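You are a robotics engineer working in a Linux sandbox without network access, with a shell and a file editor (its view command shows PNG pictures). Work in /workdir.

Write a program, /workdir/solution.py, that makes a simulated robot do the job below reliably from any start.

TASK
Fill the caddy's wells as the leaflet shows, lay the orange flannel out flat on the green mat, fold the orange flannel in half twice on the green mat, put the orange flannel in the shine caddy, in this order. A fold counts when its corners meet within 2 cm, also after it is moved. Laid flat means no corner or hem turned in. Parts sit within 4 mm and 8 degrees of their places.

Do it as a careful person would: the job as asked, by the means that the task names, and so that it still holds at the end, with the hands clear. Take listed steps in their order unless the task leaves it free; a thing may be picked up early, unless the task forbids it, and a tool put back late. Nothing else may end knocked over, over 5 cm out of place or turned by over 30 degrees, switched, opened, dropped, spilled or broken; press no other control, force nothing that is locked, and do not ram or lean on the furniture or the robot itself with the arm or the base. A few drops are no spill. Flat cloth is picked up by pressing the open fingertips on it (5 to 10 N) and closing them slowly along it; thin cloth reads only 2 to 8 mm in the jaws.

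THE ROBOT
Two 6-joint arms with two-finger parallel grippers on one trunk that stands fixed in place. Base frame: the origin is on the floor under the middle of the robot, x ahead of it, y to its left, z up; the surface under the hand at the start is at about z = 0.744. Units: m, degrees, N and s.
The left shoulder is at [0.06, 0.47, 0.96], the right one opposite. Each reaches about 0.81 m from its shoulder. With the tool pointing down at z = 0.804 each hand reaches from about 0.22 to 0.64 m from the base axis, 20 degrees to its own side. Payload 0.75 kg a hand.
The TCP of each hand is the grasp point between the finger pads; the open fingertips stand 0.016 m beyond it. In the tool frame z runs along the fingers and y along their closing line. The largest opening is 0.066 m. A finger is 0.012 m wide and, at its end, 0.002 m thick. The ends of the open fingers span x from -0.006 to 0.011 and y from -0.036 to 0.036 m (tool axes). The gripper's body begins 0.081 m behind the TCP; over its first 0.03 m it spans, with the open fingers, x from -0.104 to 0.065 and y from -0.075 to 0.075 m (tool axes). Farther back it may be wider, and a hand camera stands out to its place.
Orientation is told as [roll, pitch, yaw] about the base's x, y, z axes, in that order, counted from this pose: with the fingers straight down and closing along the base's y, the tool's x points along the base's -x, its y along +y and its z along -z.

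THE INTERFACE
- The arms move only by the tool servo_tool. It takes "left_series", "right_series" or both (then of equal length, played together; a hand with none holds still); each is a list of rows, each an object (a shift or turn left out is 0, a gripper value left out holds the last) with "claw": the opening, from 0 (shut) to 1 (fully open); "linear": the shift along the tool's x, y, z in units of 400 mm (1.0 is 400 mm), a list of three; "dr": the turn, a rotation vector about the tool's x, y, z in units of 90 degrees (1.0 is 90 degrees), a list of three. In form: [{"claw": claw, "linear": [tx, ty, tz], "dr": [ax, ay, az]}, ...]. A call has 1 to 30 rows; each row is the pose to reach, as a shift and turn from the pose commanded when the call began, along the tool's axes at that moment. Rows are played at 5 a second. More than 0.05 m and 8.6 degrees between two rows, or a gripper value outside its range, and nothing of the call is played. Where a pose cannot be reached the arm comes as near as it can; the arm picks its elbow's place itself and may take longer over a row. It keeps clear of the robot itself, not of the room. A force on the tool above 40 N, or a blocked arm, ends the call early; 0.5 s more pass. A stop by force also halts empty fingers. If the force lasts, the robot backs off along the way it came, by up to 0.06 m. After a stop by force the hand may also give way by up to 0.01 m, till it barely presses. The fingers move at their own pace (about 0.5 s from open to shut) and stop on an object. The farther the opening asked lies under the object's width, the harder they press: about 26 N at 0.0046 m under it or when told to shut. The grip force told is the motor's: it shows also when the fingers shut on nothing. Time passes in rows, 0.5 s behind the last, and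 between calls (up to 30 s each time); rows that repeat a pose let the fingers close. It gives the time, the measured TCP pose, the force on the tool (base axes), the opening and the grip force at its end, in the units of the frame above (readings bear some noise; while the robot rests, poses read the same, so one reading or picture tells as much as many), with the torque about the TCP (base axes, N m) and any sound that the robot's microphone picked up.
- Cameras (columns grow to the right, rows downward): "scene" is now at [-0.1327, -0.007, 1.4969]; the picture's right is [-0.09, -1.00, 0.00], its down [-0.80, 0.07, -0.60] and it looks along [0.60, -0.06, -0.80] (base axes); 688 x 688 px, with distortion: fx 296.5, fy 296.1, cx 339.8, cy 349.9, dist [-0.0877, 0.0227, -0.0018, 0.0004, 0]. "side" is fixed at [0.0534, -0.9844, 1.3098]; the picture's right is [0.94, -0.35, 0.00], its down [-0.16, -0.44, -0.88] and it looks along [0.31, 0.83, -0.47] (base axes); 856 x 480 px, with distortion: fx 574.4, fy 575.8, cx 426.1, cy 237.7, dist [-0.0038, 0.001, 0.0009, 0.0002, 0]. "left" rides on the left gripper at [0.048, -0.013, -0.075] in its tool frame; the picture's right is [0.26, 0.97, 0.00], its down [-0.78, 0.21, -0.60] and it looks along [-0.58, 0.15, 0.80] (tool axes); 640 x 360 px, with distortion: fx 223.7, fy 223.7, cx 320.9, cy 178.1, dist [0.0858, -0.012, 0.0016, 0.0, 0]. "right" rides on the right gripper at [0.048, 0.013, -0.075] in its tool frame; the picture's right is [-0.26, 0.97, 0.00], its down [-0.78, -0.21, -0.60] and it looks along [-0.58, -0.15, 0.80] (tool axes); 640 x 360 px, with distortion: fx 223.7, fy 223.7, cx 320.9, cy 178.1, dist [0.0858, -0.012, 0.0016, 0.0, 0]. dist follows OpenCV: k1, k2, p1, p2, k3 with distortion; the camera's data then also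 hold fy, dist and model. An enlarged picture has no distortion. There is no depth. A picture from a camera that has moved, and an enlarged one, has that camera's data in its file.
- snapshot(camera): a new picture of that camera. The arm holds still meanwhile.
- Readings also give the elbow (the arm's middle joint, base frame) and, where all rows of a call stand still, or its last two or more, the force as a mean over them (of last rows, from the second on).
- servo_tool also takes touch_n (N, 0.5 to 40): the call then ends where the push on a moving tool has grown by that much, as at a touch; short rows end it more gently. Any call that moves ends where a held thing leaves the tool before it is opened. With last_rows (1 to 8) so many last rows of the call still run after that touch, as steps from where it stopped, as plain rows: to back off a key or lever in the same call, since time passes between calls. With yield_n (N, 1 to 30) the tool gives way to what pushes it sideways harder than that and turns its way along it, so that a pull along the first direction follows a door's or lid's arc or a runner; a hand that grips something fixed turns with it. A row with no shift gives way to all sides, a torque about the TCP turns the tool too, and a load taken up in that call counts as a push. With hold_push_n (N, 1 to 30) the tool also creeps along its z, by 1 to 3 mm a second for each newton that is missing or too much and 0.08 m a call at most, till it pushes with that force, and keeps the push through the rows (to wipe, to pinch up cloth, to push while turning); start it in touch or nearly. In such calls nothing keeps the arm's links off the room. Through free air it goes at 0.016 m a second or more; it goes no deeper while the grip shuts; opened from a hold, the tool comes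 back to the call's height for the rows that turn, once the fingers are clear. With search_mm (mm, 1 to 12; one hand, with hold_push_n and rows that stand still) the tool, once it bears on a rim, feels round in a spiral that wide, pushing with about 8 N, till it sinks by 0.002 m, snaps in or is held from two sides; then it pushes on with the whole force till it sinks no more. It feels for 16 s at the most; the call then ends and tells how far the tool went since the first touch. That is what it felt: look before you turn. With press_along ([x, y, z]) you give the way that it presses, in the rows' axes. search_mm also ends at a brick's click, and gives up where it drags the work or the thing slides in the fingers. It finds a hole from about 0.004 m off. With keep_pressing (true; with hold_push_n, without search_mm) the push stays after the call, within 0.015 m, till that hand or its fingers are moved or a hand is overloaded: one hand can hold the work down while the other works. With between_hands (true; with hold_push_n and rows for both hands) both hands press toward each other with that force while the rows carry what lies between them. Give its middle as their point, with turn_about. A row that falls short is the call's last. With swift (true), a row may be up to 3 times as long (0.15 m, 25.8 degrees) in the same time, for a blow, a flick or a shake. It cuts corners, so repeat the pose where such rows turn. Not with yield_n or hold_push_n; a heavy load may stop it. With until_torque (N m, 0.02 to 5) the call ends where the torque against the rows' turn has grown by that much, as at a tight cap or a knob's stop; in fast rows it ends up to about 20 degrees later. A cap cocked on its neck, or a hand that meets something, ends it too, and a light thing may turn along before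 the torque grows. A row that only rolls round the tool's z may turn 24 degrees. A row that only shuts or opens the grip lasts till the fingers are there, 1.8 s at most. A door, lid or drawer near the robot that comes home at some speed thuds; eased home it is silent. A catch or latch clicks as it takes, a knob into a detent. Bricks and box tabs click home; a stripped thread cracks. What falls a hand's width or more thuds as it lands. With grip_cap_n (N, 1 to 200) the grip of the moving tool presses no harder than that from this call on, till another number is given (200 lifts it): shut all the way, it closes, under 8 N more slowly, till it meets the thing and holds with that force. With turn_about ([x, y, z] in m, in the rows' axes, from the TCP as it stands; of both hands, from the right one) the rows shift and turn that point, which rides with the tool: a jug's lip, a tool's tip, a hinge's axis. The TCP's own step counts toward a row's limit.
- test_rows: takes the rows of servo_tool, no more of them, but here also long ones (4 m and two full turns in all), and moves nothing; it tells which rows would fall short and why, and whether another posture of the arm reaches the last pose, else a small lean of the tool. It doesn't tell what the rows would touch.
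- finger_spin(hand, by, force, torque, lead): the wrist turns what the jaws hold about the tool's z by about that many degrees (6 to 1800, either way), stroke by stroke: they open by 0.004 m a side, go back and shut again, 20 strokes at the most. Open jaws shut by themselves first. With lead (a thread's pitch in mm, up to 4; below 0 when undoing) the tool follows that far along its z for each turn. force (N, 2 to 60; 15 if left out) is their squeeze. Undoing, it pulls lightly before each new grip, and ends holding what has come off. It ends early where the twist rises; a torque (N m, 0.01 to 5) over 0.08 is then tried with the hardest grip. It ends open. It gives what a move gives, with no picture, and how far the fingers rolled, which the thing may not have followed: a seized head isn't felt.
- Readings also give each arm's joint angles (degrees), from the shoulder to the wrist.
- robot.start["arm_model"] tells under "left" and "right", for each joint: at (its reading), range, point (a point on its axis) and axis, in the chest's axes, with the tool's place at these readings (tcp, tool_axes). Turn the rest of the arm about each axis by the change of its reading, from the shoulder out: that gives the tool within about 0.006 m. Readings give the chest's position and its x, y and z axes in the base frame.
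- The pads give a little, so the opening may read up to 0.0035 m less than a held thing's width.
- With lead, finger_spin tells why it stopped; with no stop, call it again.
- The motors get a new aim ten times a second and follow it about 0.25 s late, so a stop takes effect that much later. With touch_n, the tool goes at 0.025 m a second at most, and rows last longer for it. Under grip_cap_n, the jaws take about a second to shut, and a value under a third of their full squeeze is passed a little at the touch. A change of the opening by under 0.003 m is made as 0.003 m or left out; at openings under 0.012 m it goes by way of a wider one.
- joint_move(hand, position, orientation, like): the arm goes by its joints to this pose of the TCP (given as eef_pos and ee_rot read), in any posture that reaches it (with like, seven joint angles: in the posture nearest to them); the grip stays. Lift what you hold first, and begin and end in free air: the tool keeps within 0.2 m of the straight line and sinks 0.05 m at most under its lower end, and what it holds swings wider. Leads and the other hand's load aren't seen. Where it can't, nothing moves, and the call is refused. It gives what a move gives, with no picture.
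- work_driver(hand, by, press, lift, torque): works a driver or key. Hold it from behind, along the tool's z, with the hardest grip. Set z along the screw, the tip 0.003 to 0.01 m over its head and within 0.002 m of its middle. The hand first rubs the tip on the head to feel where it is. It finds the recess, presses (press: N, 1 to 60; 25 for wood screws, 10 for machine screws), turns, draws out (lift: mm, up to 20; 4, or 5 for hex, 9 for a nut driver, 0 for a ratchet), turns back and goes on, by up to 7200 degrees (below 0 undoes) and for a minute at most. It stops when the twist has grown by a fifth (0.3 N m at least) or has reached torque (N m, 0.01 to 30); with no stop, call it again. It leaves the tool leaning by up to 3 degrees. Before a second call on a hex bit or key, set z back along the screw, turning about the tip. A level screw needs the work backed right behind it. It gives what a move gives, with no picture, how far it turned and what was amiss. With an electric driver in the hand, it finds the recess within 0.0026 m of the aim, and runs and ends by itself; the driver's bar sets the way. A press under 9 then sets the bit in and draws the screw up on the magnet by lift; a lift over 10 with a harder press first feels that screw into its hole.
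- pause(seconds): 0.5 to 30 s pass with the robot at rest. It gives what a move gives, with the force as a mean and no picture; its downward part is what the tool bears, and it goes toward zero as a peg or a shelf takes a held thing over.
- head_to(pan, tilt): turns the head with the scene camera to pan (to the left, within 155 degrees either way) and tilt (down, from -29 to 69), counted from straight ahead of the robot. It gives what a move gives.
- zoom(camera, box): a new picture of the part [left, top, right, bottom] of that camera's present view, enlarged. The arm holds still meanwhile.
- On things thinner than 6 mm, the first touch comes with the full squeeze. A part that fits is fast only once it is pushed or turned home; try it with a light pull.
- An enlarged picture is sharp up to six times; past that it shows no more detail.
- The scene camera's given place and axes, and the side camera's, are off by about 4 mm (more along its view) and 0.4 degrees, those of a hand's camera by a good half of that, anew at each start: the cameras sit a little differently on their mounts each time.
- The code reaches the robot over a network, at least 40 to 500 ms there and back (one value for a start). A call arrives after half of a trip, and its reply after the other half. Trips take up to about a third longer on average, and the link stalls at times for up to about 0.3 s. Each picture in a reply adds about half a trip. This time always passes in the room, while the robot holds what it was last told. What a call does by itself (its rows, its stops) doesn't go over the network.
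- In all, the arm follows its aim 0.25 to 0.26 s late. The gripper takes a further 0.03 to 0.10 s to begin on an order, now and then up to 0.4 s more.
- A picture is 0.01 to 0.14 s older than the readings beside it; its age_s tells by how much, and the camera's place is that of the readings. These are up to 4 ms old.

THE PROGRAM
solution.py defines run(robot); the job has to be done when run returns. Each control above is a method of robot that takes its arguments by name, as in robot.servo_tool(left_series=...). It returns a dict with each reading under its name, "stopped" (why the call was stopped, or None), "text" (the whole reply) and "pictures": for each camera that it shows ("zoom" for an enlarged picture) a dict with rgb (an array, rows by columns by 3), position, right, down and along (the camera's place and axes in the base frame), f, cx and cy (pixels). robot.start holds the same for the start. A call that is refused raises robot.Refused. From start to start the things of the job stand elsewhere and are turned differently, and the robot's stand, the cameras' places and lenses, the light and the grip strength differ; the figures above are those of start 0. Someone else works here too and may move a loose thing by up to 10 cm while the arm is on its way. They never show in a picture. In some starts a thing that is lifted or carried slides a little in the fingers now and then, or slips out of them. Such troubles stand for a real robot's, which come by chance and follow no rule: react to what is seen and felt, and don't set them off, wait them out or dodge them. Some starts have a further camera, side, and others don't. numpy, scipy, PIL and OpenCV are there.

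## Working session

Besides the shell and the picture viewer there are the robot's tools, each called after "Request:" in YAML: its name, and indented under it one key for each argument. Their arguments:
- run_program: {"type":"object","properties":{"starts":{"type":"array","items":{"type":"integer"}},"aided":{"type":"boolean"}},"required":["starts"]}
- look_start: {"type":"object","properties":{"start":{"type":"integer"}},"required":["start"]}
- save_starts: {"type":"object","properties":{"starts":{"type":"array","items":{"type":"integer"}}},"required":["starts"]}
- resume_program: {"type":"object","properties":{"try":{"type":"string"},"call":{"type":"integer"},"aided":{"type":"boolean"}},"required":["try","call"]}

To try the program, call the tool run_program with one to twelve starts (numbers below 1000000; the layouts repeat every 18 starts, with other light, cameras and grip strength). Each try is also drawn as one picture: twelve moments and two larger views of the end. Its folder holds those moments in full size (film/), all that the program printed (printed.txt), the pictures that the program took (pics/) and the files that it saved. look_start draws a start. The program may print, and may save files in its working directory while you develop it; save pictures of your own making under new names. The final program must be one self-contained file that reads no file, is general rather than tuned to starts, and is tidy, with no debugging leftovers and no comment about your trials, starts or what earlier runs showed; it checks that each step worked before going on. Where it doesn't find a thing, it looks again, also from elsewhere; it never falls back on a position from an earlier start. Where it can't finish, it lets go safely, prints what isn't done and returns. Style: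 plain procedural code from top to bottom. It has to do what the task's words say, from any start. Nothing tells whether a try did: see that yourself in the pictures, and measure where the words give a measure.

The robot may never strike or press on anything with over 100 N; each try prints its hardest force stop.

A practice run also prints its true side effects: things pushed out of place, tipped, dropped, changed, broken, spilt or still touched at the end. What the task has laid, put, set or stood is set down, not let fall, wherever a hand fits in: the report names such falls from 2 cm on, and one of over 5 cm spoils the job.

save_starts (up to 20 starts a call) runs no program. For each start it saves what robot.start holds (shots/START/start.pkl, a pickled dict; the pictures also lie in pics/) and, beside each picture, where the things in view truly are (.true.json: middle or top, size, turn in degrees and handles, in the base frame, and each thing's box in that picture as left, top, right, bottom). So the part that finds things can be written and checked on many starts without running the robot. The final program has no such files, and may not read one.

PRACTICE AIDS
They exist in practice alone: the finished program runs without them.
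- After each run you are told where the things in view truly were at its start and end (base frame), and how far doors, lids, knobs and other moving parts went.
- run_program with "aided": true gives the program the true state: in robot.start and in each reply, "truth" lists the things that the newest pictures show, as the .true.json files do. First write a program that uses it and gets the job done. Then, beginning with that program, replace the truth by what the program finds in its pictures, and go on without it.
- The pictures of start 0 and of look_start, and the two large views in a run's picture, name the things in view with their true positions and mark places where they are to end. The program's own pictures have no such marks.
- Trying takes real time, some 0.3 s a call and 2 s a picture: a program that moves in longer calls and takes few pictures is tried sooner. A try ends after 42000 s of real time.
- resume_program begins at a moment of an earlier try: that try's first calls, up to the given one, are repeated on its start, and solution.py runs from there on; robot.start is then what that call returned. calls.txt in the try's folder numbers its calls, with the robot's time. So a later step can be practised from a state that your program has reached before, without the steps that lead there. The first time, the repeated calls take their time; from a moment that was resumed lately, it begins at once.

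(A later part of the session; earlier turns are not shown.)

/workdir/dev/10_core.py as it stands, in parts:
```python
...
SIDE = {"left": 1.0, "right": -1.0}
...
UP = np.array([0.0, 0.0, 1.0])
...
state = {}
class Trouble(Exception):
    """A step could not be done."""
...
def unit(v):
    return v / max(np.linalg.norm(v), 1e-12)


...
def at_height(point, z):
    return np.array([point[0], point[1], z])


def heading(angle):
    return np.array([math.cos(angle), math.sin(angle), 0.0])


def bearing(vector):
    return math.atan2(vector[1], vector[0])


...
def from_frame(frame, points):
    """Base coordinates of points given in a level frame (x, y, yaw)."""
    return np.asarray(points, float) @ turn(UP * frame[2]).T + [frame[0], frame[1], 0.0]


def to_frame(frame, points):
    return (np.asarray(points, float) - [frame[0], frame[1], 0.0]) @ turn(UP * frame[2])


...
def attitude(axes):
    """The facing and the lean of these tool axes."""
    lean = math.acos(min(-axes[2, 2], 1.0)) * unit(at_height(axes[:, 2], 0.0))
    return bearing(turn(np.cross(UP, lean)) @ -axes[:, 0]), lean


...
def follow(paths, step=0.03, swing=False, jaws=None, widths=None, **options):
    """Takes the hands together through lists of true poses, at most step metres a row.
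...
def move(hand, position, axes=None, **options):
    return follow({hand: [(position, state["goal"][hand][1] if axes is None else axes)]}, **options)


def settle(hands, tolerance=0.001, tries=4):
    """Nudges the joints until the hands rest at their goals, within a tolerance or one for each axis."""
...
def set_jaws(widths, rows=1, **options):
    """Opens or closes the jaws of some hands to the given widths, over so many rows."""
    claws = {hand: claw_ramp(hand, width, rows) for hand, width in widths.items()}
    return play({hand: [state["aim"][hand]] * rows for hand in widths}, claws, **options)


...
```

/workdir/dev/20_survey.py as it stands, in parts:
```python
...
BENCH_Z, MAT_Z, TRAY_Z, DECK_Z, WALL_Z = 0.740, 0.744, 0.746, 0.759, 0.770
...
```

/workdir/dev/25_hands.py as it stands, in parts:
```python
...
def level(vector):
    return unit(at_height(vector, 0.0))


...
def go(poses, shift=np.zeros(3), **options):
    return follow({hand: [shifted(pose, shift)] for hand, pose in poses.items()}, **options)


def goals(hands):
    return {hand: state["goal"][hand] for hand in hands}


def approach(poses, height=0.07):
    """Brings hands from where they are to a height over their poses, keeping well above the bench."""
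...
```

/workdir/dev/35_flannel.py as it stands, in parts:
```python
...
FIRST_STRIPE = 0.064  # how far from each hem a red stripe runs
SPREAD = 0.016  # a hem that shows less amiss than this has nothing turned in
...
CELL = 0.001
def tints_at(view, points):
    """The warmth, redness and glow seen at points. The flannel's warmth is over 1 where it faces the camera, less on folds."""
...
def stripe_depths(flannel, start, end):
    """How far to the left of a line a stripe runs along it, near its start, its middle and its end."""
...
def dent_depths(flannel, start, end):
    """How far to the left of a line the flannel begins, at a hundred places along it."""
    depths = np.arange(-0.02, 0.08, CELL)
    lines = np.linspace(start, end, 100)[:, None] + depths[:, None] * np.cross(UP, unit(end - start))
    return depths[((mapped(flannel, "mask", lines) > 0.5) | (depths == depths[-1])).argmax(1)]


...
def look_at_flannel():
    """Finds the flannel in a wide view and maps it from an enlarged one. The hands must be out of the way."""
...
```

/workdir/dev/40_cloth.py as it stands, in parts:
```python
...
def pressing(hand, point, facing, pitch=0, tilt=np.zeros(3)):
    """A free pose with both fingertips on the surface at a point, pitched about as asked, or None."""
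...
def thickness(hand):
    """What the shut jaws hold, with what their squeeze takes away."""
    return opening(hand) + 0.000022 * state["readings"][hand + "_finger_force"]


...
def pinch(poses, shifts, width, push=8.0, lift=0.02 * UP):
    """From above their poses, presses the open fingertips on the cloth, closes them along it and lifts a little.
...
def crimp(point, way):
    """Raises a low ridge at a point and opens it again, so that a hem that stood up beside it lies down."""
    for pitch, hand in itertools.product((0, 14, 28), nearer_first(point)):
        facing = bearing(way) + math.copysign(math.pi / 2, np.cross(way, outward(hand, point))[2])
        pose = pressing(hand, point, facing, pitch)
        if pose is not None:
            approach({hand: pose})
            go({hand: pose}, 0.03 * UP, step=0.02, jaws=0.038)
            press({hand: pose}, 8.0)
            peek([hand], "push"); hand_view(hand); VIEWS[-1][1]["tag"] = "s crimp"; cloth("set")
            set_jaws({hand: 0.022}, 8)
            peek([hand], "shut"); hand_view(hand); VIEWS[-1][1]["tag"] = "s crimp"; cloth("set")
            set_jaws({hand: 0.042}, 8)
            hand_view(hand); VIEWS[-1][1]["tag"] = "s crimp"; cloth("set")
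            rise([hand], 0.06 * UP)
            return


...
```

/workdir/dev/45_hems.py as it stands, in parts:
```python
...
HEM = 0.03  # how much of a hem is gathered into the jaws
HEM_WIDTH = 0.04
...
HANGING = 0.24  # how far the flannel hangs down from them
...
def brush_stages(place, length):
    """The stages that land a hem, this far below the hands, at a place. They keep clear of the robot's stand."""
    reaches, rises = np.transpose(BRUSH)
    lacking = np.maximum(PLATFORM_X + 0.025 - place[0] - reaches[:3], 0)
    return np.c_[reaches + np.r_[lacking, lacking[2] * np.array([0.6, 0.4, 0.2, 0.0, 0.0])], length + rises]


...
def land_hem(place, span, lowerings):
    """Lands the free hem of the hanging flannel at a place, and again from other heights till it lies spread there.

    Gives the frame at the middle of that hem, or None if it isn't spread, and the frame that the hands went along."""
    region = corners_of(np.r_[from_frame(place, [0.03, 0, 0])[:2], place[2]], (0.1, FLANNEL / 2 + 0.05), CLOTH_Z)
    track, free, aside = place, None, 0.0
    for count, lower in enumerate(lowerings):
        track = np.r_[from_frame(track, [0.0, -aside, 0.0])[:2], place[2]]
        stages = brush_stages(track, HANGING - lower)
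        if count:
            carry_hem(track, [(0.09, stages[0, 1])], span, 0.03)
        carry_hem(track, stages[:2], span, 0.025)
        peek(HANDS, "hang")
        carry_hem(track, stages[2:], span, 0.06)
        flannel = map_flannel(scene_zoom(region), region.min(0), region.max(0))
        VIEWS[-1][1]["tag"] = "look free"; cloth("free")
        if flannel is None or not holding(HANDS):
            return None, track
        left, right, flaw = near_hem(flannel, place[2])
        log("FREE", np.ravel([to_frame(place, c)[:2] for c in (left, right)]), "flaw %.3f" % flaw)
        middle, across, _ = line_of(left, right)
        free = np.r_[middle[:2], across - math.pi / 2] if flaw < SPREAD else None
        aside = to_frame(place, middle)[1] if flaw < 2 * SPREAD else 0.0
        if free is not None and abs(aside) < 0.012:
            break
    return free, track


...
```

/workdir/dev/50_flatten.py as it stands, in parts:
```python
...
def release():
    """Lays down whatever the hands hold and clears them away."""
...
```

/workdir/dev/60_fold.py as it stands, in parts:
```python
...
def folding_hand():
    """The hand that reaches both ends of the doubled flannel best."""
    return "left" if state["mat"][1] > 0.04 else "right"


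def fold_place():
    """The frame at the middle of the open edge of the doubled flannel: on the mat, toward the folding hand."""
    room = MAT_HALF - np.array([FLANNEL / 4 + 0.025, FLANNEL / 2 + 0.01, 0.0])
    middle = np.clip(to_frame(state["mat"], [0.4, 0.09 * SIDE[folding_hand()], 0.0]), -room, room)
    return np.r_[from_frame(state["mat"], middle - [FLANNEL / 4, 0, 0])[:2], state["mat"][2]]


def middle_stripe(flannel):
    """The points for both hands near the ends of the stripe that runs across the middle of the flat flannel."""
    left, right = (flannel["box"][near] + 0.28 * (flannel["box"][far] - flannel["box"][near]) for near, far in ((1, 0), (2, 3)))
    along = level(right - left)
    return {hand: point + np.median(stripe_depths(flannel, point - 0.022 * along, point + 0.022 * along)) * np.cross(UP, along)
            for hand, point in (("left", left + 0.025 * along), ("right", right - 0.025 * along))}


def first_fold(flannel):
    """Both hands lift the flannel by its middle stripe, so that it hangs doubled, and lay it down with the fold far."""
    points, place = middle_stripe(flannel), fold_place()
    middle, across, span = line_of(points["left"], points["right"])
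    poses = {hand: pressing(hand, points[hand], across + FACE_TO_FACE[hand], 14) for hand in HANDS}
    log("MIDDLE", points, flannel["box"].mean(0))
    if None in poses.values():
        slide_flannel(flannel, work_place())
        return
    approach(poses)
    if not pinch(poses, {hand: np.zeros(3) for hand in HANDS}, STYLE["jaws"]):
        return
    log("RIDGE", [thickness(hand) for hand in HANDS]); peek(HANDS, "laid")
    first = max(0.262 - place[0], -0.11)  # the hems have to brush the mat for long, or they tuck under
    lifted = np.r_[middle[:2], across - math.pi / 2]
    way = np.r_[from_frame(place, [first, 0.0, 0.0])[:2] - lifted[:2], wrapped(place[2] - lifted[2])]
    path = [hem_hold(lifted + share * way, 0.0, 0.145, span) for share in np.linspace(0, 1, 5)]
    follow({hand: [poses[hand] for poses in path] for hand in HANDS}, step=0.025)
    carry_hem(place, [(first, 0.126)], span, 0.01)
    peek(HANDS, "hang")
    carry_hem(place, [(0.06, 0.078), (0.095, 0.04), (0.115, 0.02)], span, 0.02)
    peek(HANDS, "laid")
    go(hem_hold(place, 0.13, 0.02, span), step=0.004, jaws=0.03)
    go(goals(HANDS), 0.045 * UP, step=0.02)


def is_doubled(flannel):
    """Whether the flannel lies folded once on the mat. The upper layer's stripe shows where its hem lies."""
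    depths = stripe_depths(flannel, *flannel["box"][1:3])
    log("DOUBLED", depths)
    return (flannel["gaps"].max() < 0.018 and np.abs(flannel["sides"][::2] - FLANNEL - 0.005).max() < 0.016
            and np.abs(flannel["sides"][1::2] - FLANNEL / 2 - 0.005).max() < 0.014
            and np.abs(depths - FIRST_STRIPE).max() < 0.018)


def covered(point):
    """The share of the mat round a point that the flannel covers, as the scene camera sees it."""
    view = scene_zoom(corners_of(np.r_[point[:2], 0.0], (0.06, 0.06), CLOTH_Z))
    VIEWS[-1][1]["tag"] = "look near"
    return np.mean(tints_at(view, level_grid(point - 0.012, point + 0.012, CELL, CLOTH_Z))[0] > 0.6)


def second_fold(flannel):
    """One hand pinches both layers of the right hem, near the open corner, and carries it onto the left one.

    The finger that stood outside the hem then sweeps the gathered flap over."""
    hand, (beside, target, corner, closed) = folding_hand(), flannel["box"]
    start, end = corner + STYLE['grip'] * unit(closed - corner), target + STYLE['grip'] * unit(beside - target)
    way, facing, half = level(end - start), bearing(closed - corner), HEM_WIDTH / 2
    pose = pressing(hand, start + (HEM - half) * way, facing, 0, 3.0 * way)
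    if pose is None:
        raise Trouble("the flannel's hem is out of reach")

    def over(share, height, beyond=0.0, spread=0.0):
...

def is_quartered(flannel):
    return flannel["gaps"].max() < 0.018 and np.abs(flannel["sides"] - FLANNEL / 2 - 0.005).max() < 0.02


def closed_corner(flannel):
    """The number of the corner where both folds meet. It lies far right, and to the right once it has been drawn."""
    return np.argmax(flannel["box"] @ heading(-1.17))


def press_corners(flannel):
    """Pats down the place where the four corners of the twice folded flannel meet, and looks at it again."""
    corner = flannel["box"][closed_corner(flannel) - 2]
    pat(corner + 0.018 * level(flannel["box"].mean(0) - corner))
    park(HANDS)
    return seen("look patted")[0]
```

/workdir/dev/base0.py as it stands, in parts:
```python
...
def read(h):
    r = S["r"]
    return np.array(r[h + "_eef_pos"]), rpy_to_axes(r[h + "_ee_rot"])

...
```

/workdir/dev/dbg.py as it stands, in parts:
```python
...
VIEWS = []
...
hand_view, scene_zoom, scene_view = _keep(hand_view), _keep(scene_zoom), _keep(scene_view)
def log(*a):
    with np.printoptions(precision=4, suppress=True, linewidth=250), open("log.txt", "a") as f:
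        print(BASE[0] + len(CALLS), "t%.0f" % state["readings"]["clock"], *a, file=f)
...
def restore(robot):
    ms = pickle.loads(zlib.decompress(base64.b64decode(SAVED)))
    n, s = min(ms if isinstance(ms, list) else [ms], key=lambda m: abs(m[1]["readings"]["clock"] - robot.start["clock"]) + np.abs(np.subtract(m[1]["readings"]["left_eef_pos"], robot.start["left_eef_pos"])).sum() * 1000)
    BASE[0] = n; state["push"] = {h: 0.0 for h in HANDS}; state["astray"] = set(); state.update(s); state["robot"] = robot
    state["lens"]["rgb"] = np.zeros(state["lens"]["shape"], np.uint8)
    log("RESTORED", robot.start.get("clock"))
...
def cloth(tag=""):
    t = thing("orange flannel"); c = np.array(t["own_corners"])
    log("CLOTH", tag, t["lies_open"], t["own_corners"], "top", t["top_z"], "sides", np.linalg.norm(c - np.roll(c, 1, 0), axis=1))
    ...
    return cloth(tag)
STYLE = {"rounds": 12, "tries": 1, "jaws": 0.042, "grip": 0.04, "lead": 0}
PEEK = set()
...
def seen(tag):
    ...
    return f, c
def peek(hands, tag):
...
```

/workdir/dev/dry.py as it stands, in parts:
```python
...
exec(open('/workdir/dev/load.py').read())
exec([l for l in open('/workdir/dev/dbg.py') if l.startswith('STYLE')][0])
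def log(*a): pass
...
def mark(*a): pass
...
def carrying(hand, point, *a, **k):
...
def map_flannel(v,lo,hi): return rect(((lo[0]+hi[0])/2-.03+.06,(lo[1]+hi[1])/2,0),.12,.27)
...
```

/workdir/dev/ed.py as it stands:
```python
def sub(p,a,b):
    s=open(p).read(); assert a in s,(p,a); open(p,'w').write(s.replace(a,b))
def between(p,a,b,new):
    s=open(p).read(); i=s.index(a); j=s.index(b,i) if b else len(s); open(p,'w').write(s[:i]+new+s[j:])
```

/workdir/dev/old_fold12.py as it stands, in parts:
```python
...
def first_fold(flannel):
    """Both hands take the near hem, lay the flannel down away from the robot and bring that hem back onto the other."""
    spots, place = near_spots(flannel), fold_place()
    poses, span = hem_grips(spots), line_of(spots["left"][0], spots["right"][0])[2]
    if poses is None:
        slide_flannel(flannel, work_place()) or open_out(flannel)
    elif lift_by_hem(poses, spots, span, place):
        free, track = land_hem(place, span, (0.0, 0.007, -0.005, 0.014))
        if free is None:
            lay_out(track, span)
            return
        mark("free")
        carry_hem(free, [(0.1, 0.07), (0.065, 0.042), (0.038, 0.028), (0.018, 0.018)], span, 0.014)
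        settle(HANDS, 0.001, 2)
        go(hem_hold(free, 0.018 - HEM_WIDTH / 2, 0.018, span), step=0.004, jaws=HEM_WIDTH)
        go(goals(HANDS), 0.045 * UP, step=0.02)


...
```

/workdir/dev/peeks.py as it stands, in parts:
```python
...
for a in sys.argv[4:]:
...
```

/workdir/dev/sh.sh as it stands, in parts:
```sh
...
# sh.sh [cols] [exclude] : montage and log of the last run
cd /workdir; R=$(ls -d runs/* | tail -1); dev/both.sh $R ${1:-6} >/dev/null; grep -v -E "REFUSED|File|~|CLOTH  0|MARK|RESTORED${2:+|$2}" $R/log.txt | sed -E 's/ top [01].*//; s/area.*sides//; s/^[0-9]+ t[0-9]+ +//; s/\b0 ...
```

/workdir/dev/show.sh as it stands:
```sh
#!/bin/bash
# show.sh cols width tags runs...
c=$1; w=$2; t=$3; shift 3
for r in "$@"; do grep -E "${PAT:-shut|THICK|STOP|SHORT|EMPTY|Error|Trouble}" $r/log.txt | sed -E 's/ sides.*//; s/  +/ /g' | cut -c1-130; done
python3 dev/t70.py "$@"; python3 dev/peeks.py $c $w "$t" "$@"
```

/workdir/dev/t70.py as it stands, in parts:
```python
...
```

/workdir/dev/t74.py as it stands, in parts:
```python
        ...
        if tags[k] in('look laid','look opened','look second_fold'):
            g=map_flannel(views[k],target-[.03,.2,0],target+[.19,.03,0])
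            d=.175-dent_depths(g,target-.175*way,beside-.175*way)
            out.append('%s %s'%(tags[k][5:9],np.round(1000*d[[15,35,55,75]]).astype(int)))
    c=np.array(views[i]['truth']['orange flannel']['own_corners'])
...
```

```bash
cd /workdir && python3 - <<'E'
exec(open('dev/ed.py').read())
sub('dev/t74.py',"""            g=map_flannel(views[k],target-[.03,.2,0],target+[.19,.03,0])
            d=.175-dent_depths(g,target-.175*way,beside-.175*way)
""","""            ds=np.arange(.19,.09,-.001); P=np.linspace(target,beside,100)[:,None]-ds[:,None]*way
            d=ds[(tints_at(views[k],P)[0]>.5).argmax(1)]
""")
E
python3 dev/t74.py runs/093_start{1,3,5,9,11,14,16,20,24,28} runs/09[678]*
```

```text
093_start1 laid [146 146 145 144] open [145 146 145 143] seco [145 145 145 143] L3,L4 y [  7. -16.] len 276
093_start3 laid [143 144 144 143] open [143 143 143 143] seco [143 143 143 143] L3,L4 y [  0. -13.] len 279
093_start5 laid [131 132 134 136] open [131 133 134 136] seco [131 133 134 136] L3,L4 y [9. 0.] len 273
093_start9 laid [134 134 134 134] open [134 134 134 134] seco [132 132 132 133] L3,L4 y [11.  5.] len 277
093_start11 laid [135 135 135 136] open [135 136 136 136] seco [119 122 124 127] L3,L4 y [21. -4.] len 279
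093_start14 laid [133 135 136 135] open [133 136 137 136] seco [133 135 137 136] L3,L4 y [-8.  2.] len 276
093_start16 laid [128 130  96 190] open [130 132 133 190] seco [131 133 134 135] L3,L4 y [ 13. -27.] len 273
093_start20 laid [141 140 141 139] open [142 141 141 139] seco [142 141 141 139] L3,L4 y [ -9. -32.] len 274
093_start24 laid [138 138 138 138] open [138 138 138 138] seco [137 137 137 137] L3,L4 y [ 16. -15.] len 275
093_start28 laid [138 139 140 140] open [138 139 140 141] seco [138 140 141 141] L3,L4 y [18. -4.] len 274
096_start1 laid [133 140 139 139] open [134 140 140 140] seco [134 140 140 140] L3,L4 y [ -1. -12.] len 280
097_start1 laid [150 148 145 142] open [150 148 145 142] seco [150 148 145 142] L3,L4 y [ 1. -6.] len 291
098_start1 open [135 133 132 130] seco [135 133 132 130] L3,L4 y [24. 12.] len 280
```

```bash
cd /workdir && python3 - <<'E'
exec(open('dev/ed.py').read())
between('dev/60_fold.py','def second_fold','def is_quartered','''def spine_distance(near, far):
    """How far to the right of a line, along its nearer half, the flannel ends."""
    depths = np.arange(0.19, 0.1, -CELL)
    points = near + np.linspace(0.1, 0.6, 20)[:, None, None] * (far - near) + depths[:, None] * np.cross(unit(far - near), UP)
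    view = scene_zoom(points.reshape(-1, 3))
    VIEWS[-1][1]["tag"] = "look spine"
    return np.median(depths[(tints_at(view, points + 0.008 * UP)[0] > 0.5).argmax(1)])


def second_fold(flannel):
    """One hand pinches both layers in the middle of the right hem and carries it toward the left one, till the fold
    lies halfway. The finger that stood outside the hem then sweeps the gathered flap over."""
    hand, (beside, target, corner, closed) = folding_hand(), flannel["box"]
    start, end = corner + STYLE["grip"] * unit(closed - corner), target + STYLE["grip"] * unit(beside - target)
    way, facing, half = level(end - start), bearing(closed - corner), HEM_WIDTH / 2
    pose = pressing(hand, start + (HEM - half) * way, facing, 0, 3.0 * way)
    if pose is None:
        raise Trouble("the flannel's hem is out of reach")

    def over(share, height, beyond=0.0, spread=0.0):
        point = at_height((1 - share) * (start + HEM * way) + share * (end - 0.068 * way) + beyond * way, MAT_Z + height)
        tilt = np.degrees(attitude(pose[1])[1] @ heading(facing)) * heading(facing)
        return carrying(hand, point + spread * carrying(hand, point + spread * way, facing, tilt)[1][:, 1], facing, tilt)

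    approach({hand: pose})
    if not pinch({hand: pose}, {hand: (half + 0.001) * way}, HEM_WIDTH, 10.0, 0.02 * UP + 0.015 * way):
        return
    move(hand, *over(0.3, 0.068), step=0.015)
    share = covered(corner + 0.03 * heading(facing) + 0.02 * way)
    log("THICK %.4f covered %.2f" % (thickness(hand), share)); cloth("lifted")
    if share > 0.3:  # the lower layer stayed behind
        follow({hand: [over(0.1, 0.035), over(0.0, 0.014, -0.012)]}, step=0.015)
        move(hand, *over(0.0, 0.014, -0.012 - half), step=0.004, jaws=HEM_WIDTH)
    else:
        follow({hand: [over(0.53, 0.09), over(0.7, 0.082), over(0.9, 0.055), over(1.0, 0.024)]}, step=0.015)
        beyond = 0.0
        for gain in (1.4, 2.0):
            excess = spine_distance(target, beside) - np.linalg.norm(target - corner) / 2 - 0.001
            log("SPINE %.4f at %.4f" % (excess, beyond))
            beyond = np.clip(beyond + gain * excess, -0.005, 0.05)
            move(hand, *over(1.0, 0.016, beyond), step=0.006)
            settle([hand], 0.001, 2)
        move(hand, *over(1.0, 0.012, beyond))
        peek([hand], "laid")
        move(hand, *over(1.0, 0.012, beyond, half), step=0.004, jaws=HEM_WIDTH)
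        peek([hand], "opened")
        follow({hand: [over(1.0, 0.012, reach, half) for reach in (beyond + 0.02, 0.073)]}, step=0.007)
    go(goals([hand]), 0.065 * UP, step=0.02)


''')
sub('dev/60_fold.py',"""    return {hand: point + np.median(stripe_depths(flannel, point - 0.022 * along, point + 0.022 * along)) * np.cross(UP, along)
""","""    return {hand: point + (np.median(stripe_depths(flannel, point - 0.022 * along, point + 0.022 * along)) - STYLE["bias"]) * np.cross(UP, along)
""")
sub('dev/dbg.py','"jaws": 0.042, "grip": 0.04, "lead": 0}','"jaws": 0.05, "grip": 0.06, "bias": 0.004}')
sub('dev/40_cloth.py','''            peek([hand], "push"); hand_view(hand); VIEWS[-1][1]["tag"] = "s crimp"; cloth("set")
            set_jaws({hand: 0.022}, 8)
            peek([hand], "shut"); hand_view(hand); VIEWS[-1][1]["tag"] = "s crimp"; cloth("set")
            set_jaws({hand: 0.042}, 8)
            hand_view(hand); VIEWS[-1][1]["tag"] = "s crimp"; cloth("set")
''','''            set_jaws({hand: 0.022}, 6)
            set_jaws({hand: 0.044}, 8)
''')
E
cat > dev/e49.py <<'E'

@guarded
def run(robot):
    restore(robot); PEEK.update(["opened", "laid", "push"])
    first_fold(look_at_flannel()); release()
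    PEEK.difference_update(["push", "shut"])
    f = seen("look first_fold")[0]; is_doubled(f)
    second_fold(f); release()
    f = seen("look second_fold")[0]
    c, ex, ey = f["box"][1], level(f["box"][0] - f["box"][1]), level(f["box"][2] - f["box"][1])
    crimp(c + 0.032 * ey + 0.025 * ex, ey); release()
    f = seen("look crimped")[0]
E
dev/build.sh dev/_state.py dev/e49.py; grep -n "def tools\|PEEK\|STYLE" dev/dry.py | head; python3 dev/dry.py 0 f1 f2 2>&1 | tail -4
```

```text
2392 solution.py
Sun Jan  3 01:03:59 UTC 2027
3:exec([l for l in open('/workdir/dev/dbg.py') if l.startswith('STYLE')][0])
                                   ~~~~^^^^^^^
TypeError: 'NoneType' object is not subscriptable

f2 16 [0]  r q2< 72 q4   -0..  3 q5  48.. 85 q6    4.. 57 j  6 x0.311 short 0 clash 0
```

Request:
resume_program:
  try: "093_start1"
  call: 253
  aided: true

```text
start 1: the program ran to its end; ended at 464 s after 72 calls; force stops 0; side effects: none; picture: runs/099_start1/film.png
truly, at the start (base frame, m): wax tin middle [0.344, 0.299, 0.753], turned -88.0 degrees; dauber middle [0.312, 0.089, 0.779], turned -42.0 degrees; cream jar middle [0.4, 0.086, 0.764], turned -93.0 degrees; edge dye bottle middle [0.374, 0.156, 0.777], turned -101.0 degrees; orange flannel middle [0.636, 0.19, 0.753], its own corners [[0.668, 0.173, 0.741], [0.637, 0.086, 0.741], [0.622, 0.079, 0.749], [0.544, 0.26, 0.741]], 37% lying open; green mat top [0.495, -0.135, 0.744], turned -90.0 degrees; caddy top [0.525, -0.46, 0.746], turned -90.0 degrees; shine caddy middle [0.485, -0.46, 0.756], turned -90.0 degrees; leaflet middle [0.767, -0.334, 0.873], turned -96.0 degrees
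truly, at the end (base frame, m): wax tin middle [0.383, -0.379, 0.759], turned -155.0 degrees; dauber middle [0.383, -0.442, 0.785], turned -168.0 degrees; cream jar middle [0.383, -0.501, 0.77], turned 134.0 degrees; edge dye bottle middle [0.384, -0.559, 0.783], turned 126.0 degrees; orange flannel middle [0.403, -0.027, 0.749], its own corners [[0.33, 0.049, 0.75], [0.331, 0.04, 0.75], [0.365, 0.021, 0.766], [0.357, 0.045, 0.745]], 29% lying open; green mat top [0.495, -0.135, 0.744], turned -90.0 degrees; caddy top [0.526, -0.462, 0.746], turned -90.0 degrees; dark heel lift middle [0.394, 0.623, 0.761], turned 0.0 degrees; rubber top piece middle [0.394, 0.535, 0.762], turned 0.0 degrees; steel shank middle [0.43, 0.473, 0.76], turned 0.0 degrees; dark heel lift middle [0.494, 0.623, 0.761], turned 0.0 degrees; leather sole middle [0.495, 0.723, 0.768], turned 0.0 degrees; cork filler middle [0.497, 0.536, 0.76], turned 0.0 degrees; parts board middle [0.495, 0.615, 0.756], turned -90.0 degrees; shine caddy middle [0.486, -0.462, 0.756], turned -90.0 degrees; heel dowel middle [0.523, 0.475, 0.769], turned 0.0 degrees
```

```bash
cd /workdir && PAT="push|shut|THICK|STOP|SHORT|SPINE" dev/show.sh 5 340 "look laid,look opened,look first,look second,look crimped,s " runs/099_start1; grep -hE "CLOTH" runs/099_start1/log.txt | head -3 | cut -c1-200
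```

```text
263 t368 push left [0.4679 0.017 0.7482] miss [ 1.5 2.1 -0.2] lean 16 Fz 9.1 w 0.0502 0.1
264 t368 push right [ 0.4877 -0.2084 0.7477] miss [ 2.2 -1. -0.5] lean 14 Fz 9.4 w 0.0498 0.1
267 t382 shut left [0.4695 0.0185 0.748 ] miss [ 3.1 3.5 -0.3] lean 16 Fz 9.3 w 0.0033 4.6
267 t382 shut right [ 0.488 -0.209 0.7478] miss [ 2.3 -1.6 -0.4] lean 14 Fz 8.3 w 0.0033 4.8
287 t411 push right [ 0.3943 -0.2294 0.7465] miss [-1.1 -0.4 -1. ] lean 3 Fz 12.0 w 0.0399 0.8
289 t415 shut right [ 0.3979 -0.2124 0.7474] miss [ 3.1 -4.3 -0.1] lean 3 Fz 11.1 w 0.0026 23.2
293 t419 THICK 0.0031 covered 0.00
295 t422 SPINE 0.0109 at 0.0000
299 t426 SPINE 0.0009 at 0.0153
== runs/099_start1 []
 270 laid        L [233  21   9] z0 8 R [213  16   9] z0 5
 274 laid        L [-30  -2   7] z0 1 R [-47   2   4] z0 1
 279 first_fold  L [-30  -2   7] z0 1 R [-48   2   3] z0 1
 303 laid        (-26   2  6) (-19 -14 22) (  4 -49 38) (  0   0  1) max3 67 maxxy 59
 305 opened      (-28   3  5) (-23  -7  5) (  6 -22 25) (  0   0  1) max3 47 maxxy 42
 310 second_fold (-27   4  6) (-26  -6  6) (  4 -22 22) (  0   0  1) max3 44 maxxy 40
 325 crimped     (-27   4  6) (-26  -5  6) (  8 -24 22) (  0   0  1) max3 48 maxxy 45
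270 t384 CLOTH laid 0.83 [[0.338, 0.021, 0.752], [0.373, -0.249, 0.749], [0.586, -0.233, 0.758], [0.571, 0.042, 0.761]] top 0.785 sides [0.2341 0.2723 0.2138 0.2754]
274 t392 CLOTH laid 0.51 [[0.327, 0.032, 0.752], [0.336, -0.239, 0.749], [0.383, -0.241, 0.745], [0.357, 0.034, 0.745]] top 0.78 sides [0.0309 0.2712 0.0472 0.2762]
279 t400 CLOTH look first_fold A 0.573 S [277. 158. 274. 140.] G [0. 5. 2. 2.] N 4 [  4.   2.   2.   2.   4.   4. 273.] 0.55 [[0.327, 0.032, 0.752], [0.335, -0.239, 0.748], [0.383, -0.241, 0.745], [0.
```

View /workdir/pics/m.png

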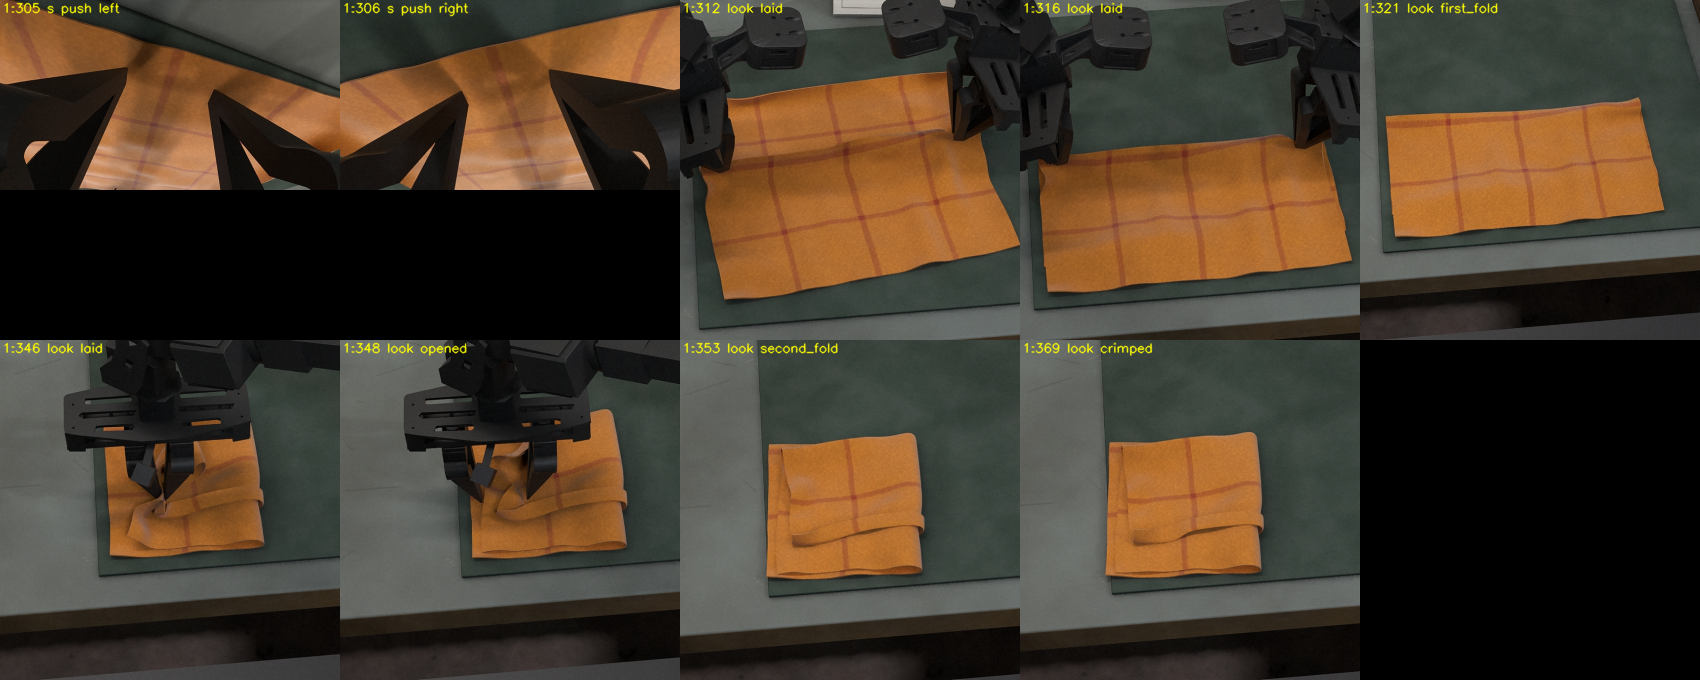

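```bash
cd /workdir
cp dev/60_fold.py dev/old_fold13.py; for r in runs/093_start*; do echo -n "${r#runs/093_start}: "; grep -hE "FREE|look first_fold A|look round|DOUBLED" $r/log.txt | sed -E 's/^[0-9]+ t[0-9]+ //; s/CLOTH look (round[0-9]+|first_fold) A ([0-9.]+).*/\1 \2/; s/FREE \[ *(-?[0-9.]+) +(-?[0-9.]+) +(-?[0-9.]+) +(-?[0-9.]+) *\] flaw/F(\1 \3)/' | grep -v MARK | head -14 | tr '\n' '|' | cut -c1-330; echo; done
```

```text
1: round0 0.430|round1 0.686|F(-0.0045 0.01) 0.007|F(-0.0256 -0.0098) 0.007|round2 1.052|F(-0.0269 -0.011) 0.004|F(-0.0377 -0.022) 0.004|first_fold 0.546|DOUBLED [0.072 0.077 0.076]|

11: round0 0.353|round1 0.679|F(-0.0058 -0.0086) 0.007|F(-0.0201 -0.0211) 0.007|round2 0.942|F(-0.0044 -0.0087) 0.005|round3 1.064|F(-0.0058 -0.003) 0.012|first_fold 0.522|DOUBLED [0.06  0.062 0.062]|

12: round0 0.352|round1 0.516|round2 0.375|round3 0.558|round4 0.451|round5 0.422|F(-0.011 0.0271) 0.069|F(-0.0125 0.0167) 0.062|round6 0.737|F(0.0417 0.0055) 0.023|F(0.0199 -0.0074) 0.023|round7 0.887|F(0.0307 -0.0034) 0.009|F(0.018 -0.0114) 0.010|

14: round0 0.431|round1 0.887|F(-0.0183 -0.0098) 0.006|F(-0.0272 -0.019) 0.006|round2 1.016|F(0.0002 0.0004) 0.010|first_fold 0.528|DOUBLED [0.064 0.066 0.064]|

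16: round0 0.369|round1 0.768|F(-0.0157 -0.0017) 0.003|F(-0.0291 -0.0158) 0.003|round2 1.031|F(0.0166 -0.0088) 0.004|F(0.007 -0.0139) 0.004|first_fold 0.533|DOUBLED [0.058 0.06  0.059]|

20: round0 0.419|round1 0.636|F(0.0209 0.0003) 0.007|F(-0.0059 -0.0044) 0.007|round2 0.947|F(-0.0076 -0.0061) 0.009|round3 1.058|F(-0.0122 -0.002) 0.012|first_fold 0.531|DOUBLED [0.061 0.061 0.058]|

24: round0 0.368|round1 0.610|F(-0.0087 -0.0062) 0.008|F(-0.0184 -0.0123) 0.007|round2 1.043|F(0.0066 -0.012) 0.003|F(-0. -0.0143) 0.003|first_fold 0.539|DOUBLED [0.058 0.06  0.06 ]|

28: round0 0.354|round1 0.582|F(0.0331 0.0185) 0.026|F(-0.0099 0.0019) 0.009|round2 0.904|F(0.0083 -0.0067) 0.004|F(-0.0159 -0.023) 0.004|round3 1.055|F(-0.0123 -0.0292) 0.004|F(-0.018 -0.0402) 0.005|first_fold 0.535|DOUBLED [0.065 0.07  0.075]|

3: round0 0.400|round1 0.831|F(-0.0149 -0.0097) 0.034|F(-0.0243 -0.0193) 0.034|round2 0.924|F(-0.0277 -0.0231) 0.004|round3 1.066|F(-0.0095 0.0055) 0.004|F(-0.0093 0.005) 0.005|first_fold 0.530|DOUBLED [0.065 0.068 0.068]|

5: round0 0.421|round1 0.729|F(-0.0093 0.0052) 0.007|F(-0.0219 -0.0085) 0.006|round2 1.050|F(-0.011 -0.0039) 0.004|F(-0.0212 -0.0105) 0.004|first_fold 0.531|DOUBLED [0.069 0.071 0.07 ]|

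7: round0 0.369|round1 0.702|F(0.0666 0.0099) 0.028|F(0.042 -0.0097) 0.028|round2 0.801|F(-0.0025 -0.0016) 0.030|F(-0.0114 -0.0133) 0.025|round3 0.849|F(0.0064 -0.011) 0.026|F(-0.0001 -0.0129) 0.025|round4 0.896|F(-0.0016 -0.0065) 0.033|F(-0.0171 -0.0212) 0.035|round5 0.858|

9: round0 0.405|round1 0.685|F(0.0575 0.0196) 0.024|F(0.0055 0.0088) 0.004|round2 0.906|F(-0.0041 -0.0088) 0.004|round3 1.064|F(-0.0043 -0.0031) 0.004|first_fold 0.537|DOUBLED [0.061 0.06  0.057]|
```

```bash
cd /workdir && python3 - <<'E'
exec(open('dev/ed.py').read())
old=open('dev/old_fold12.py').read()
between('dev/60_fold.py','def middle_stripe','def is_doubled',old[old.index('def first_fold'):old.index('def is_doubled')].replace('        mark("free")\n',''))
sub('dev/60_fold.py',"[0.4, 0.09 * SIDE[folding_hand()], 0.0]","[0.39, 0.09 * SIDE[folding_hand()], 0.0]")
between('dev/60_fold.py','def spine_distance','def second_fold','')
between('dev/60_fold.py','        follow({hand: [over(0.53, 0.09)','    go(goals([hand]), 0.065 * UP, step=0.02)','''        follow({hand: [over(0.47, 0.09), over(0.62, 0.085), over(0.8, 0.058), over(0.95, 0.03), over(1.0, 0.018)]}, step=0.015)
        settle([hand], 0.001, 2)
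        move(hand, *over(1.0, 0.012))
        peek([hand], "laid"); hand_view(hand); VIEWS[-1][1]["tag"] = "s laid"
        move(hand, *over(1.0, 0.012, 0.0, half), step=0.004, jaws=HEM_WIDTH)
        peek([hand], "opened")
        follow({hand: [over(1.0, 0.012, beyond, half) for beyond in (0.025, 0.048)]}, step=0.007)
''')
sub('dev/60_fold.py','(end - 0.068 * way)','(end - 0.044 * way)')
sub('dev/60_fold.py','move(hand, *over(0.3, 0.068), step=0.015)','move(hand, *over(0.26, 0.068), step=0.015)')
sub('dev/60_fold.py','''carries it toward the left one, till the fold
    lies halfway. The finger''','''carries it onto the left one.

    The finger''')
sub('dev/60_fold.py','def press_corners','''def top_corner(flannel):
    """Where the open corner of the top layer belongs, as its stripes tell, and the ways from it along both hems."""
    before, corner, after = (flannel["box"][(closed_corner(flannel) + k) % 4] for k in (1, 2, 3))
    ways = level(after - corner), level(before - corner)
    depths = np.median(stripe_depths(flannel, before, corner)), np.median(stripe_depths(flannel, corner, after))
    point = corner + (np.array(depths) - FIRST_STRIPE + 0.004) @ ways
    log("TOP", np.round(1000 * np.array(depths)), point)
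    return point + 0.008 * at_height(state["lens"]["position"] - point, 0.0), ways


def press_corners''')
sub('dev/45_hems.py','''    track, free, aside = place, None, 0.0
    for count, lower in enumerate(lowerings):
        track = np.r_[from_frame(track, [0.0, -aside, 0.0])[:2], place[2]]
        stages = brush_stages(track, HANGING - lower)
''','''    track, free, miss = place, None, np.zeros(3)
    for count, (lower, change) in enumerate(zip(lowerings, np.diff(lowerings, prepend=0.0))):
        track = np.r_[from_frame(track, [change, 0.0, 0.0] - miss)[:2], place[2]]
        stages = brush_stages(track, HANGING - lower)
''')
sub('dev/45_hems.py','''        aside = to_frame(place, middle)[1] if flaw < 2 * SPREAD else 0.0
        if free is not None and abs(aside) < 0.012:
''','''        miss = to_frame(place, middle) * (flaw < SPREAD, flaw < 2 * SPREAD, 0.0)
        if free is not None and miss[0] > -0.017 and abs(miss[1]) < 0.012:
''')
E
sed -n '/^def land_hem/,/^def near_spots/p' dev/45_hems.py; cat dev/dry.py | head -50; grep -E "FREE|TURN|DRAW|HANG|STROKE|FLAT\?|look round" runs/093_start12/log.txt | grep -v MARK | sed -E 's/\] [0-9.]+ \[\[.*/]/; s/  +/ /g' | cut -c1-150 | tail -32
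```

```text
def land_hem(place, span, lowerings):
    """Lands the free hem of the hanging flannel at a place, and again from other heights till it lies spread there.

    Gives the frame at the middle of that hem, or None if it isn't spread, and the frame that the hands went along."""
    region = corners_of(np.r_[from_frame(place, [0.03, 0, 0])[:2], place[2]], (0.1, FLANNEL / 2 + 0.05), CLOTH_Z)
    track, free, miss = place, None, np.zeros(3)
    for count, (lower, change) in enumerate(zip(lowerings, np.diff(lowerings, prepend=0.0))):
        track = np.r_[from_frame(track, [change, 0.0, 0.0] - miss)[:2], place[2]]
        stages = brush_stages(track, HANGING - lower)
        if count:
            carry_hem(track, [(0.09, stages[0, 1])], span, 0.03)
        carry_hem(track, stages[:2], span, 0.025)
        peek(HANDS, "hang")
        carry_hem(track, stages[2:], span, 0.06)
        flannel = map_flannel(scene_zoom(region), region.min(0), region.max(0))
        VIEWS[-1][1]["tag"] = "look free"; cloth("free")
        if flannel is None or not holding(HANDS):
            return None, track
        left, right, flaw = near_hem(flannel, place[2])
        log("FREE", np.ravel([to_frame(place, c)[:2] for c in (left, right)]), "flaw %.3f" % flaw)
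        middle, across, _ = line_of(left, right)
        free = np.r_[middle[:2], across - math.pi / 2] if flaw < SPREAD else None
        miss = to_frame(place, middle) * (flaw < SPREAD, flaw < 2 * SPREAD, 0.0)
        if free is not None and miss[0] > -0.017 and abs(miss[1]) < 0.012:
            break
    return free, track


def lay_out(track, span):
    """Lays the rest of the flannel down beyond its landed hem, short of the leaflet."""
    reach = min(0.24, state["mat"][0] + MAT_HALF - 0.015 - track[0])
    carry_hem(track, [(reach - 0.02, 0.06), (reach, 0.02)], span, 0.02)


def near_spots(flannel):
# kinematic dry run of the cloth steps on all mats
exec(open('/workdir/dev/load.py').read())
exec([l for l in open('/workdir/dev/dbg.py') if l.startswith('STYLE')][0])
def log(*a): pass
def peek(*a): pass
def show(*a): pass
def mark(*a): pass
def cloth(*a): pass
def cloth_now(): return np.zeros((4,3))
TRACE=[]; W={h:0.066 for h in HANDS}; CLASH=[]
def play(aims, claws=None, **o):
    for h,p in aims.items():
        for pose in p: TRACE.append((h,joints_of(h,*pose),pose))
        state['aim'][h]=p[-1]
        if claws and h in claws: W[h]=max(claws[h][-1]*FULL_OPENING,0.003)
    CLASH.append(not apart(state['goal']))
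    return {'stopped':None}
def hand_pose(h): return state['goal'][h]
def opening(h): return W[h]
def thickness(h): return 0.0036
def reset_aim(h): pass
def take_stock(h): pass
def covered(p): return 0
def find_caddy(w): pass
_carrying=carrying; SHORT=[]
def carrying(hand, point, *a, **k):
    p=_carrying(hand, point, *a, **k); SHORT.append(np.linalg.norm(p[0]+p[1]@FINGERTIP-point)); return p
def setup(n, seed=0):
    t=truth_of(n); m=t['green mat']['top']; rng=np.random.default_rng(seed)
    state.update(mat=np.array([m[0],m[1],0.0]),caddy=np.array([m[0]-.01,m[1]-.325,0.0]),errors={h:np.r_[rng.normal(0,.03,6)*(seed>0),np.zeros(24)] for h in HANDS},trim={h:np.zeros(6) for h in HANDS},going={h:np.zeros(6) for h in HANDS},goal={},aim={},slant={h:0. for h in HANDS},push={h:0. for h in HANDS},astray=set())
    for h in HANDS:
        W[h]=0.066
        f=math.radians(35)*SIDE[h]; state['goal'][h]=state['aim'][h]=(at_height(SHOULDER[h]+.27*heading(f),1.06),tool_axes(f))
def report(tag):
    out=''
    for h in HANDS:
        q=np.degrees([x[1] for x in TRACE if x[0]==h])
        if len(q): out+=' %s q2<%3.0f q4 %4.0f..%3.0f q5 %3.0f..%3.0f q6 %4.0f..%3.0f j%3.0f x%.3f'%(h[0],q[:,1].max(),q[:,3].min(),q[:,3].max(),q[:,4].min(),q[:,4].max(),q[:,5].min(),q[:,5].max(),np.abs(np.diff(q,axis=0)).max(),min(x[2][0][0] for x in TRACE if x[0]==h))
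    print(tag,out,'short %.0f'%(1000*max(SHORT,default=0)),'clash',sum(CLASH)); TRACE.clear(); SHORT.clear(); CLASH.clear()
def rect(frame,d,w):
    g=level_grid(np.array(frame[:2])-.22,np.array(frame[:2])+.22,CELL,CLOTH_Z); l=np.abs(to_frame(frame,g))
    return describe({'grid':g,'mask':(l[...,0]<d/2)&(l[...,1]<w/2),'stripes':1.0*(np.abs(l[...,0]-d/2+.064)<.002),'warmth':l[...,0]*0+1.3})
def scene_zoom(r): return None
VIEWS=[[0,{}]]
def map_flannel(v,lo,hi): return rect(((lo[0]+hi[0])/2-.03+.06,(lo[1]+hi[1])/2,0),.12,.27)
_pr=pressing; PIT=[]
def pressing(hand,point,facing,pitch=0,*a):
    p=_pr(hand,point,facing,pitch,*a); PIT.append(None if p is None else round(np.degrees(attitude(p[1])[1])@heading(facing))); return p
def quarter():
    x,y,yaw=fold_place(); return rect((x+.0675,y+.0675,yaw),.135,.135)
335 t584 FREE [-0.011 0.0886 0.0271 -0.0787] flaw 0.069
339 t593 FREE [-0.0125 0.0924 0.0167 -0.0863] flaw 0.062
345 t604 CLOTH look round6 A 0.737 S [213. 290. 184. 251.] G [ 3. 16. 2. 7.] N 62 [ 5. 4. 4. 3. 3. 6. 181.]
345 t604 FLAT? dents 0.008 gaps 0.016 tucks 0.007
345 t604 FLAT? dents 0.008 gaps 0.016 tucks 0.007
345 t604 TURN left 18 18 273 [0.5591 0.069 0.3273 0.0442] span 0.233
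363 t643 FREE [ 0.0417 0.1323 0.0055 -0.1309] flaw 0.023
367 t651 FREE [ 0.0199 0.1302 -0.0074 -0.134 ] flaw 0.023
375 t664 CLOTH look round7 A 0.887 S [270. 247. 274. 230.] G [ 2. 29. 3. 0.] N 24 [ 24. 3. 17. -3. 0. 4. 268.]
375 t664 FLAT? dents 0.003 gaps 0.029 tucks 0.030
375 t664 FLAT? dents 0.003 gaps 0.029 tucks 0.030
375 t664 TURN left 18 18 272 [ 0.3467 0.059 0.3131 -0.1664] span 0.233
391 t697 FREE [ 0.0307 0.1694 -0.0034 -0.1029] flaw 0.009
395 t705 FREE [ 0.018 0.135 -0.0114 -0.1381] flaw 0.010
401 t717 CLOTH look round8 A 1.017 S [275. 266. 275. 276.] G [32. 1. 7. 2.] N 10 [ 0. 5. 4. -9. -8. -10. 276.]
401 t717 FLAT? dents 0.005 gaps 0.032 tucks 0.011
401 t717 FLAT? dents 0.005 gaps 0.032 tucks 0.011
415 t742 CLOTH look round9 A 1.021 S [273. 260. 277. 278.] G [3. 0. 7. 4.] N 10 [ 0. 5. 4. -9. -8. -10. 276.]
415 t742 FLAT? dents 0.006 gaps 0.007 tucks 0.012
415 t742 FLAT? dents 0.006 gaps 0.007 tucks 0.012
415 t742 TURN left 18 18 269 [ 0.3263 0.061 0.3065 -0.1663] span 0.229
431 t776 FREE [ 0.0287 0.1326 0.0075 -0.1412] flaw 0.025
435 t784 FREE [ 0.0076 0.1324 0.0001 -0.1418] flaw 0.016
441 t795 CLOTH look round10 A 0.938 S [270. 251. 278. 244.] G [ 6. 19. 5. 2.] N 18 [ 18. 4. 11. 1. 1. 3. 276.]
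441 t795 FLAT? dents 0.007 gaps 0.019 tucks 0.034
441 t795 FLAT? dents 0.007 gaps 0.019 tucks 0.034
441 t795 TURN left 18 18 237 [ 0.3219 0.0272 0.3148 -0.1697] span 0.198
457 t828 FREE [ 0.0018 0.1614 -0.0108 -0.1119] flaw 0.007
461 t837 FREE [-0.0094 0.1326 -0.0141 -0.1419] flaw 0.007
467 t848 CLOTH look round11 A 1.027 S [271. 271. 277. 278.] G [25. 1. 9. 5.] N 7 [ 1. 7. 4. -7. -7. -7. 275.]
467 t848 FLAT? dents 0.003 gaps 0.025 tucks 0.009
467 t848 FLAT? dents 0.003 gaps 0.025 tucks 0.009
```

```bash
cd /workdir && python3 dev/peeks.py 5 340 "look round" runs/093_start12:390-900 runs/093_start7:280-420 && grep -E "look round" runs/093_start12/log.txt | grep -v MARK | sed -E 's/ A.*\] [0-9.]+ \[\[/ [[/; s/ top.*//' | tail -5
```

```text
375 t664 CLOTH look round7 [[0.314, -0.195, 0.745], [0.365, 0.041, 0.745], [0.566, 0.063, 0.768], [0.513, -0.2, 0.755]]
401 t717 CLOTH look round8 [[0.558, -0.223, 0.761], [0.555, 0.016, 0.747], [0.328, 0.077, 0.745], [0.302, -0.195, 0.756]]
415 t742 CLOTH look round9 [[0.559, -0.223, 0.761], [0.574, 0.033, 0.76], [0.328, 0.077, 0.745], [0.302, -0.195, 0.756]]
441 t795 CLOTH look round10 [[0.315, -0.197, 0.745], [0.34, 0.06, 0.745], [0.581, 0.071, 0.752], [0.545, -0.192, 0.761]]
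467 t848 CLOTH look round11 [[0.559, -0.2, 0.759], [0.543, 0.044, 0.755], [0.305, 0.077, 0.751], [0.303, -0.195, 0.754]]
```

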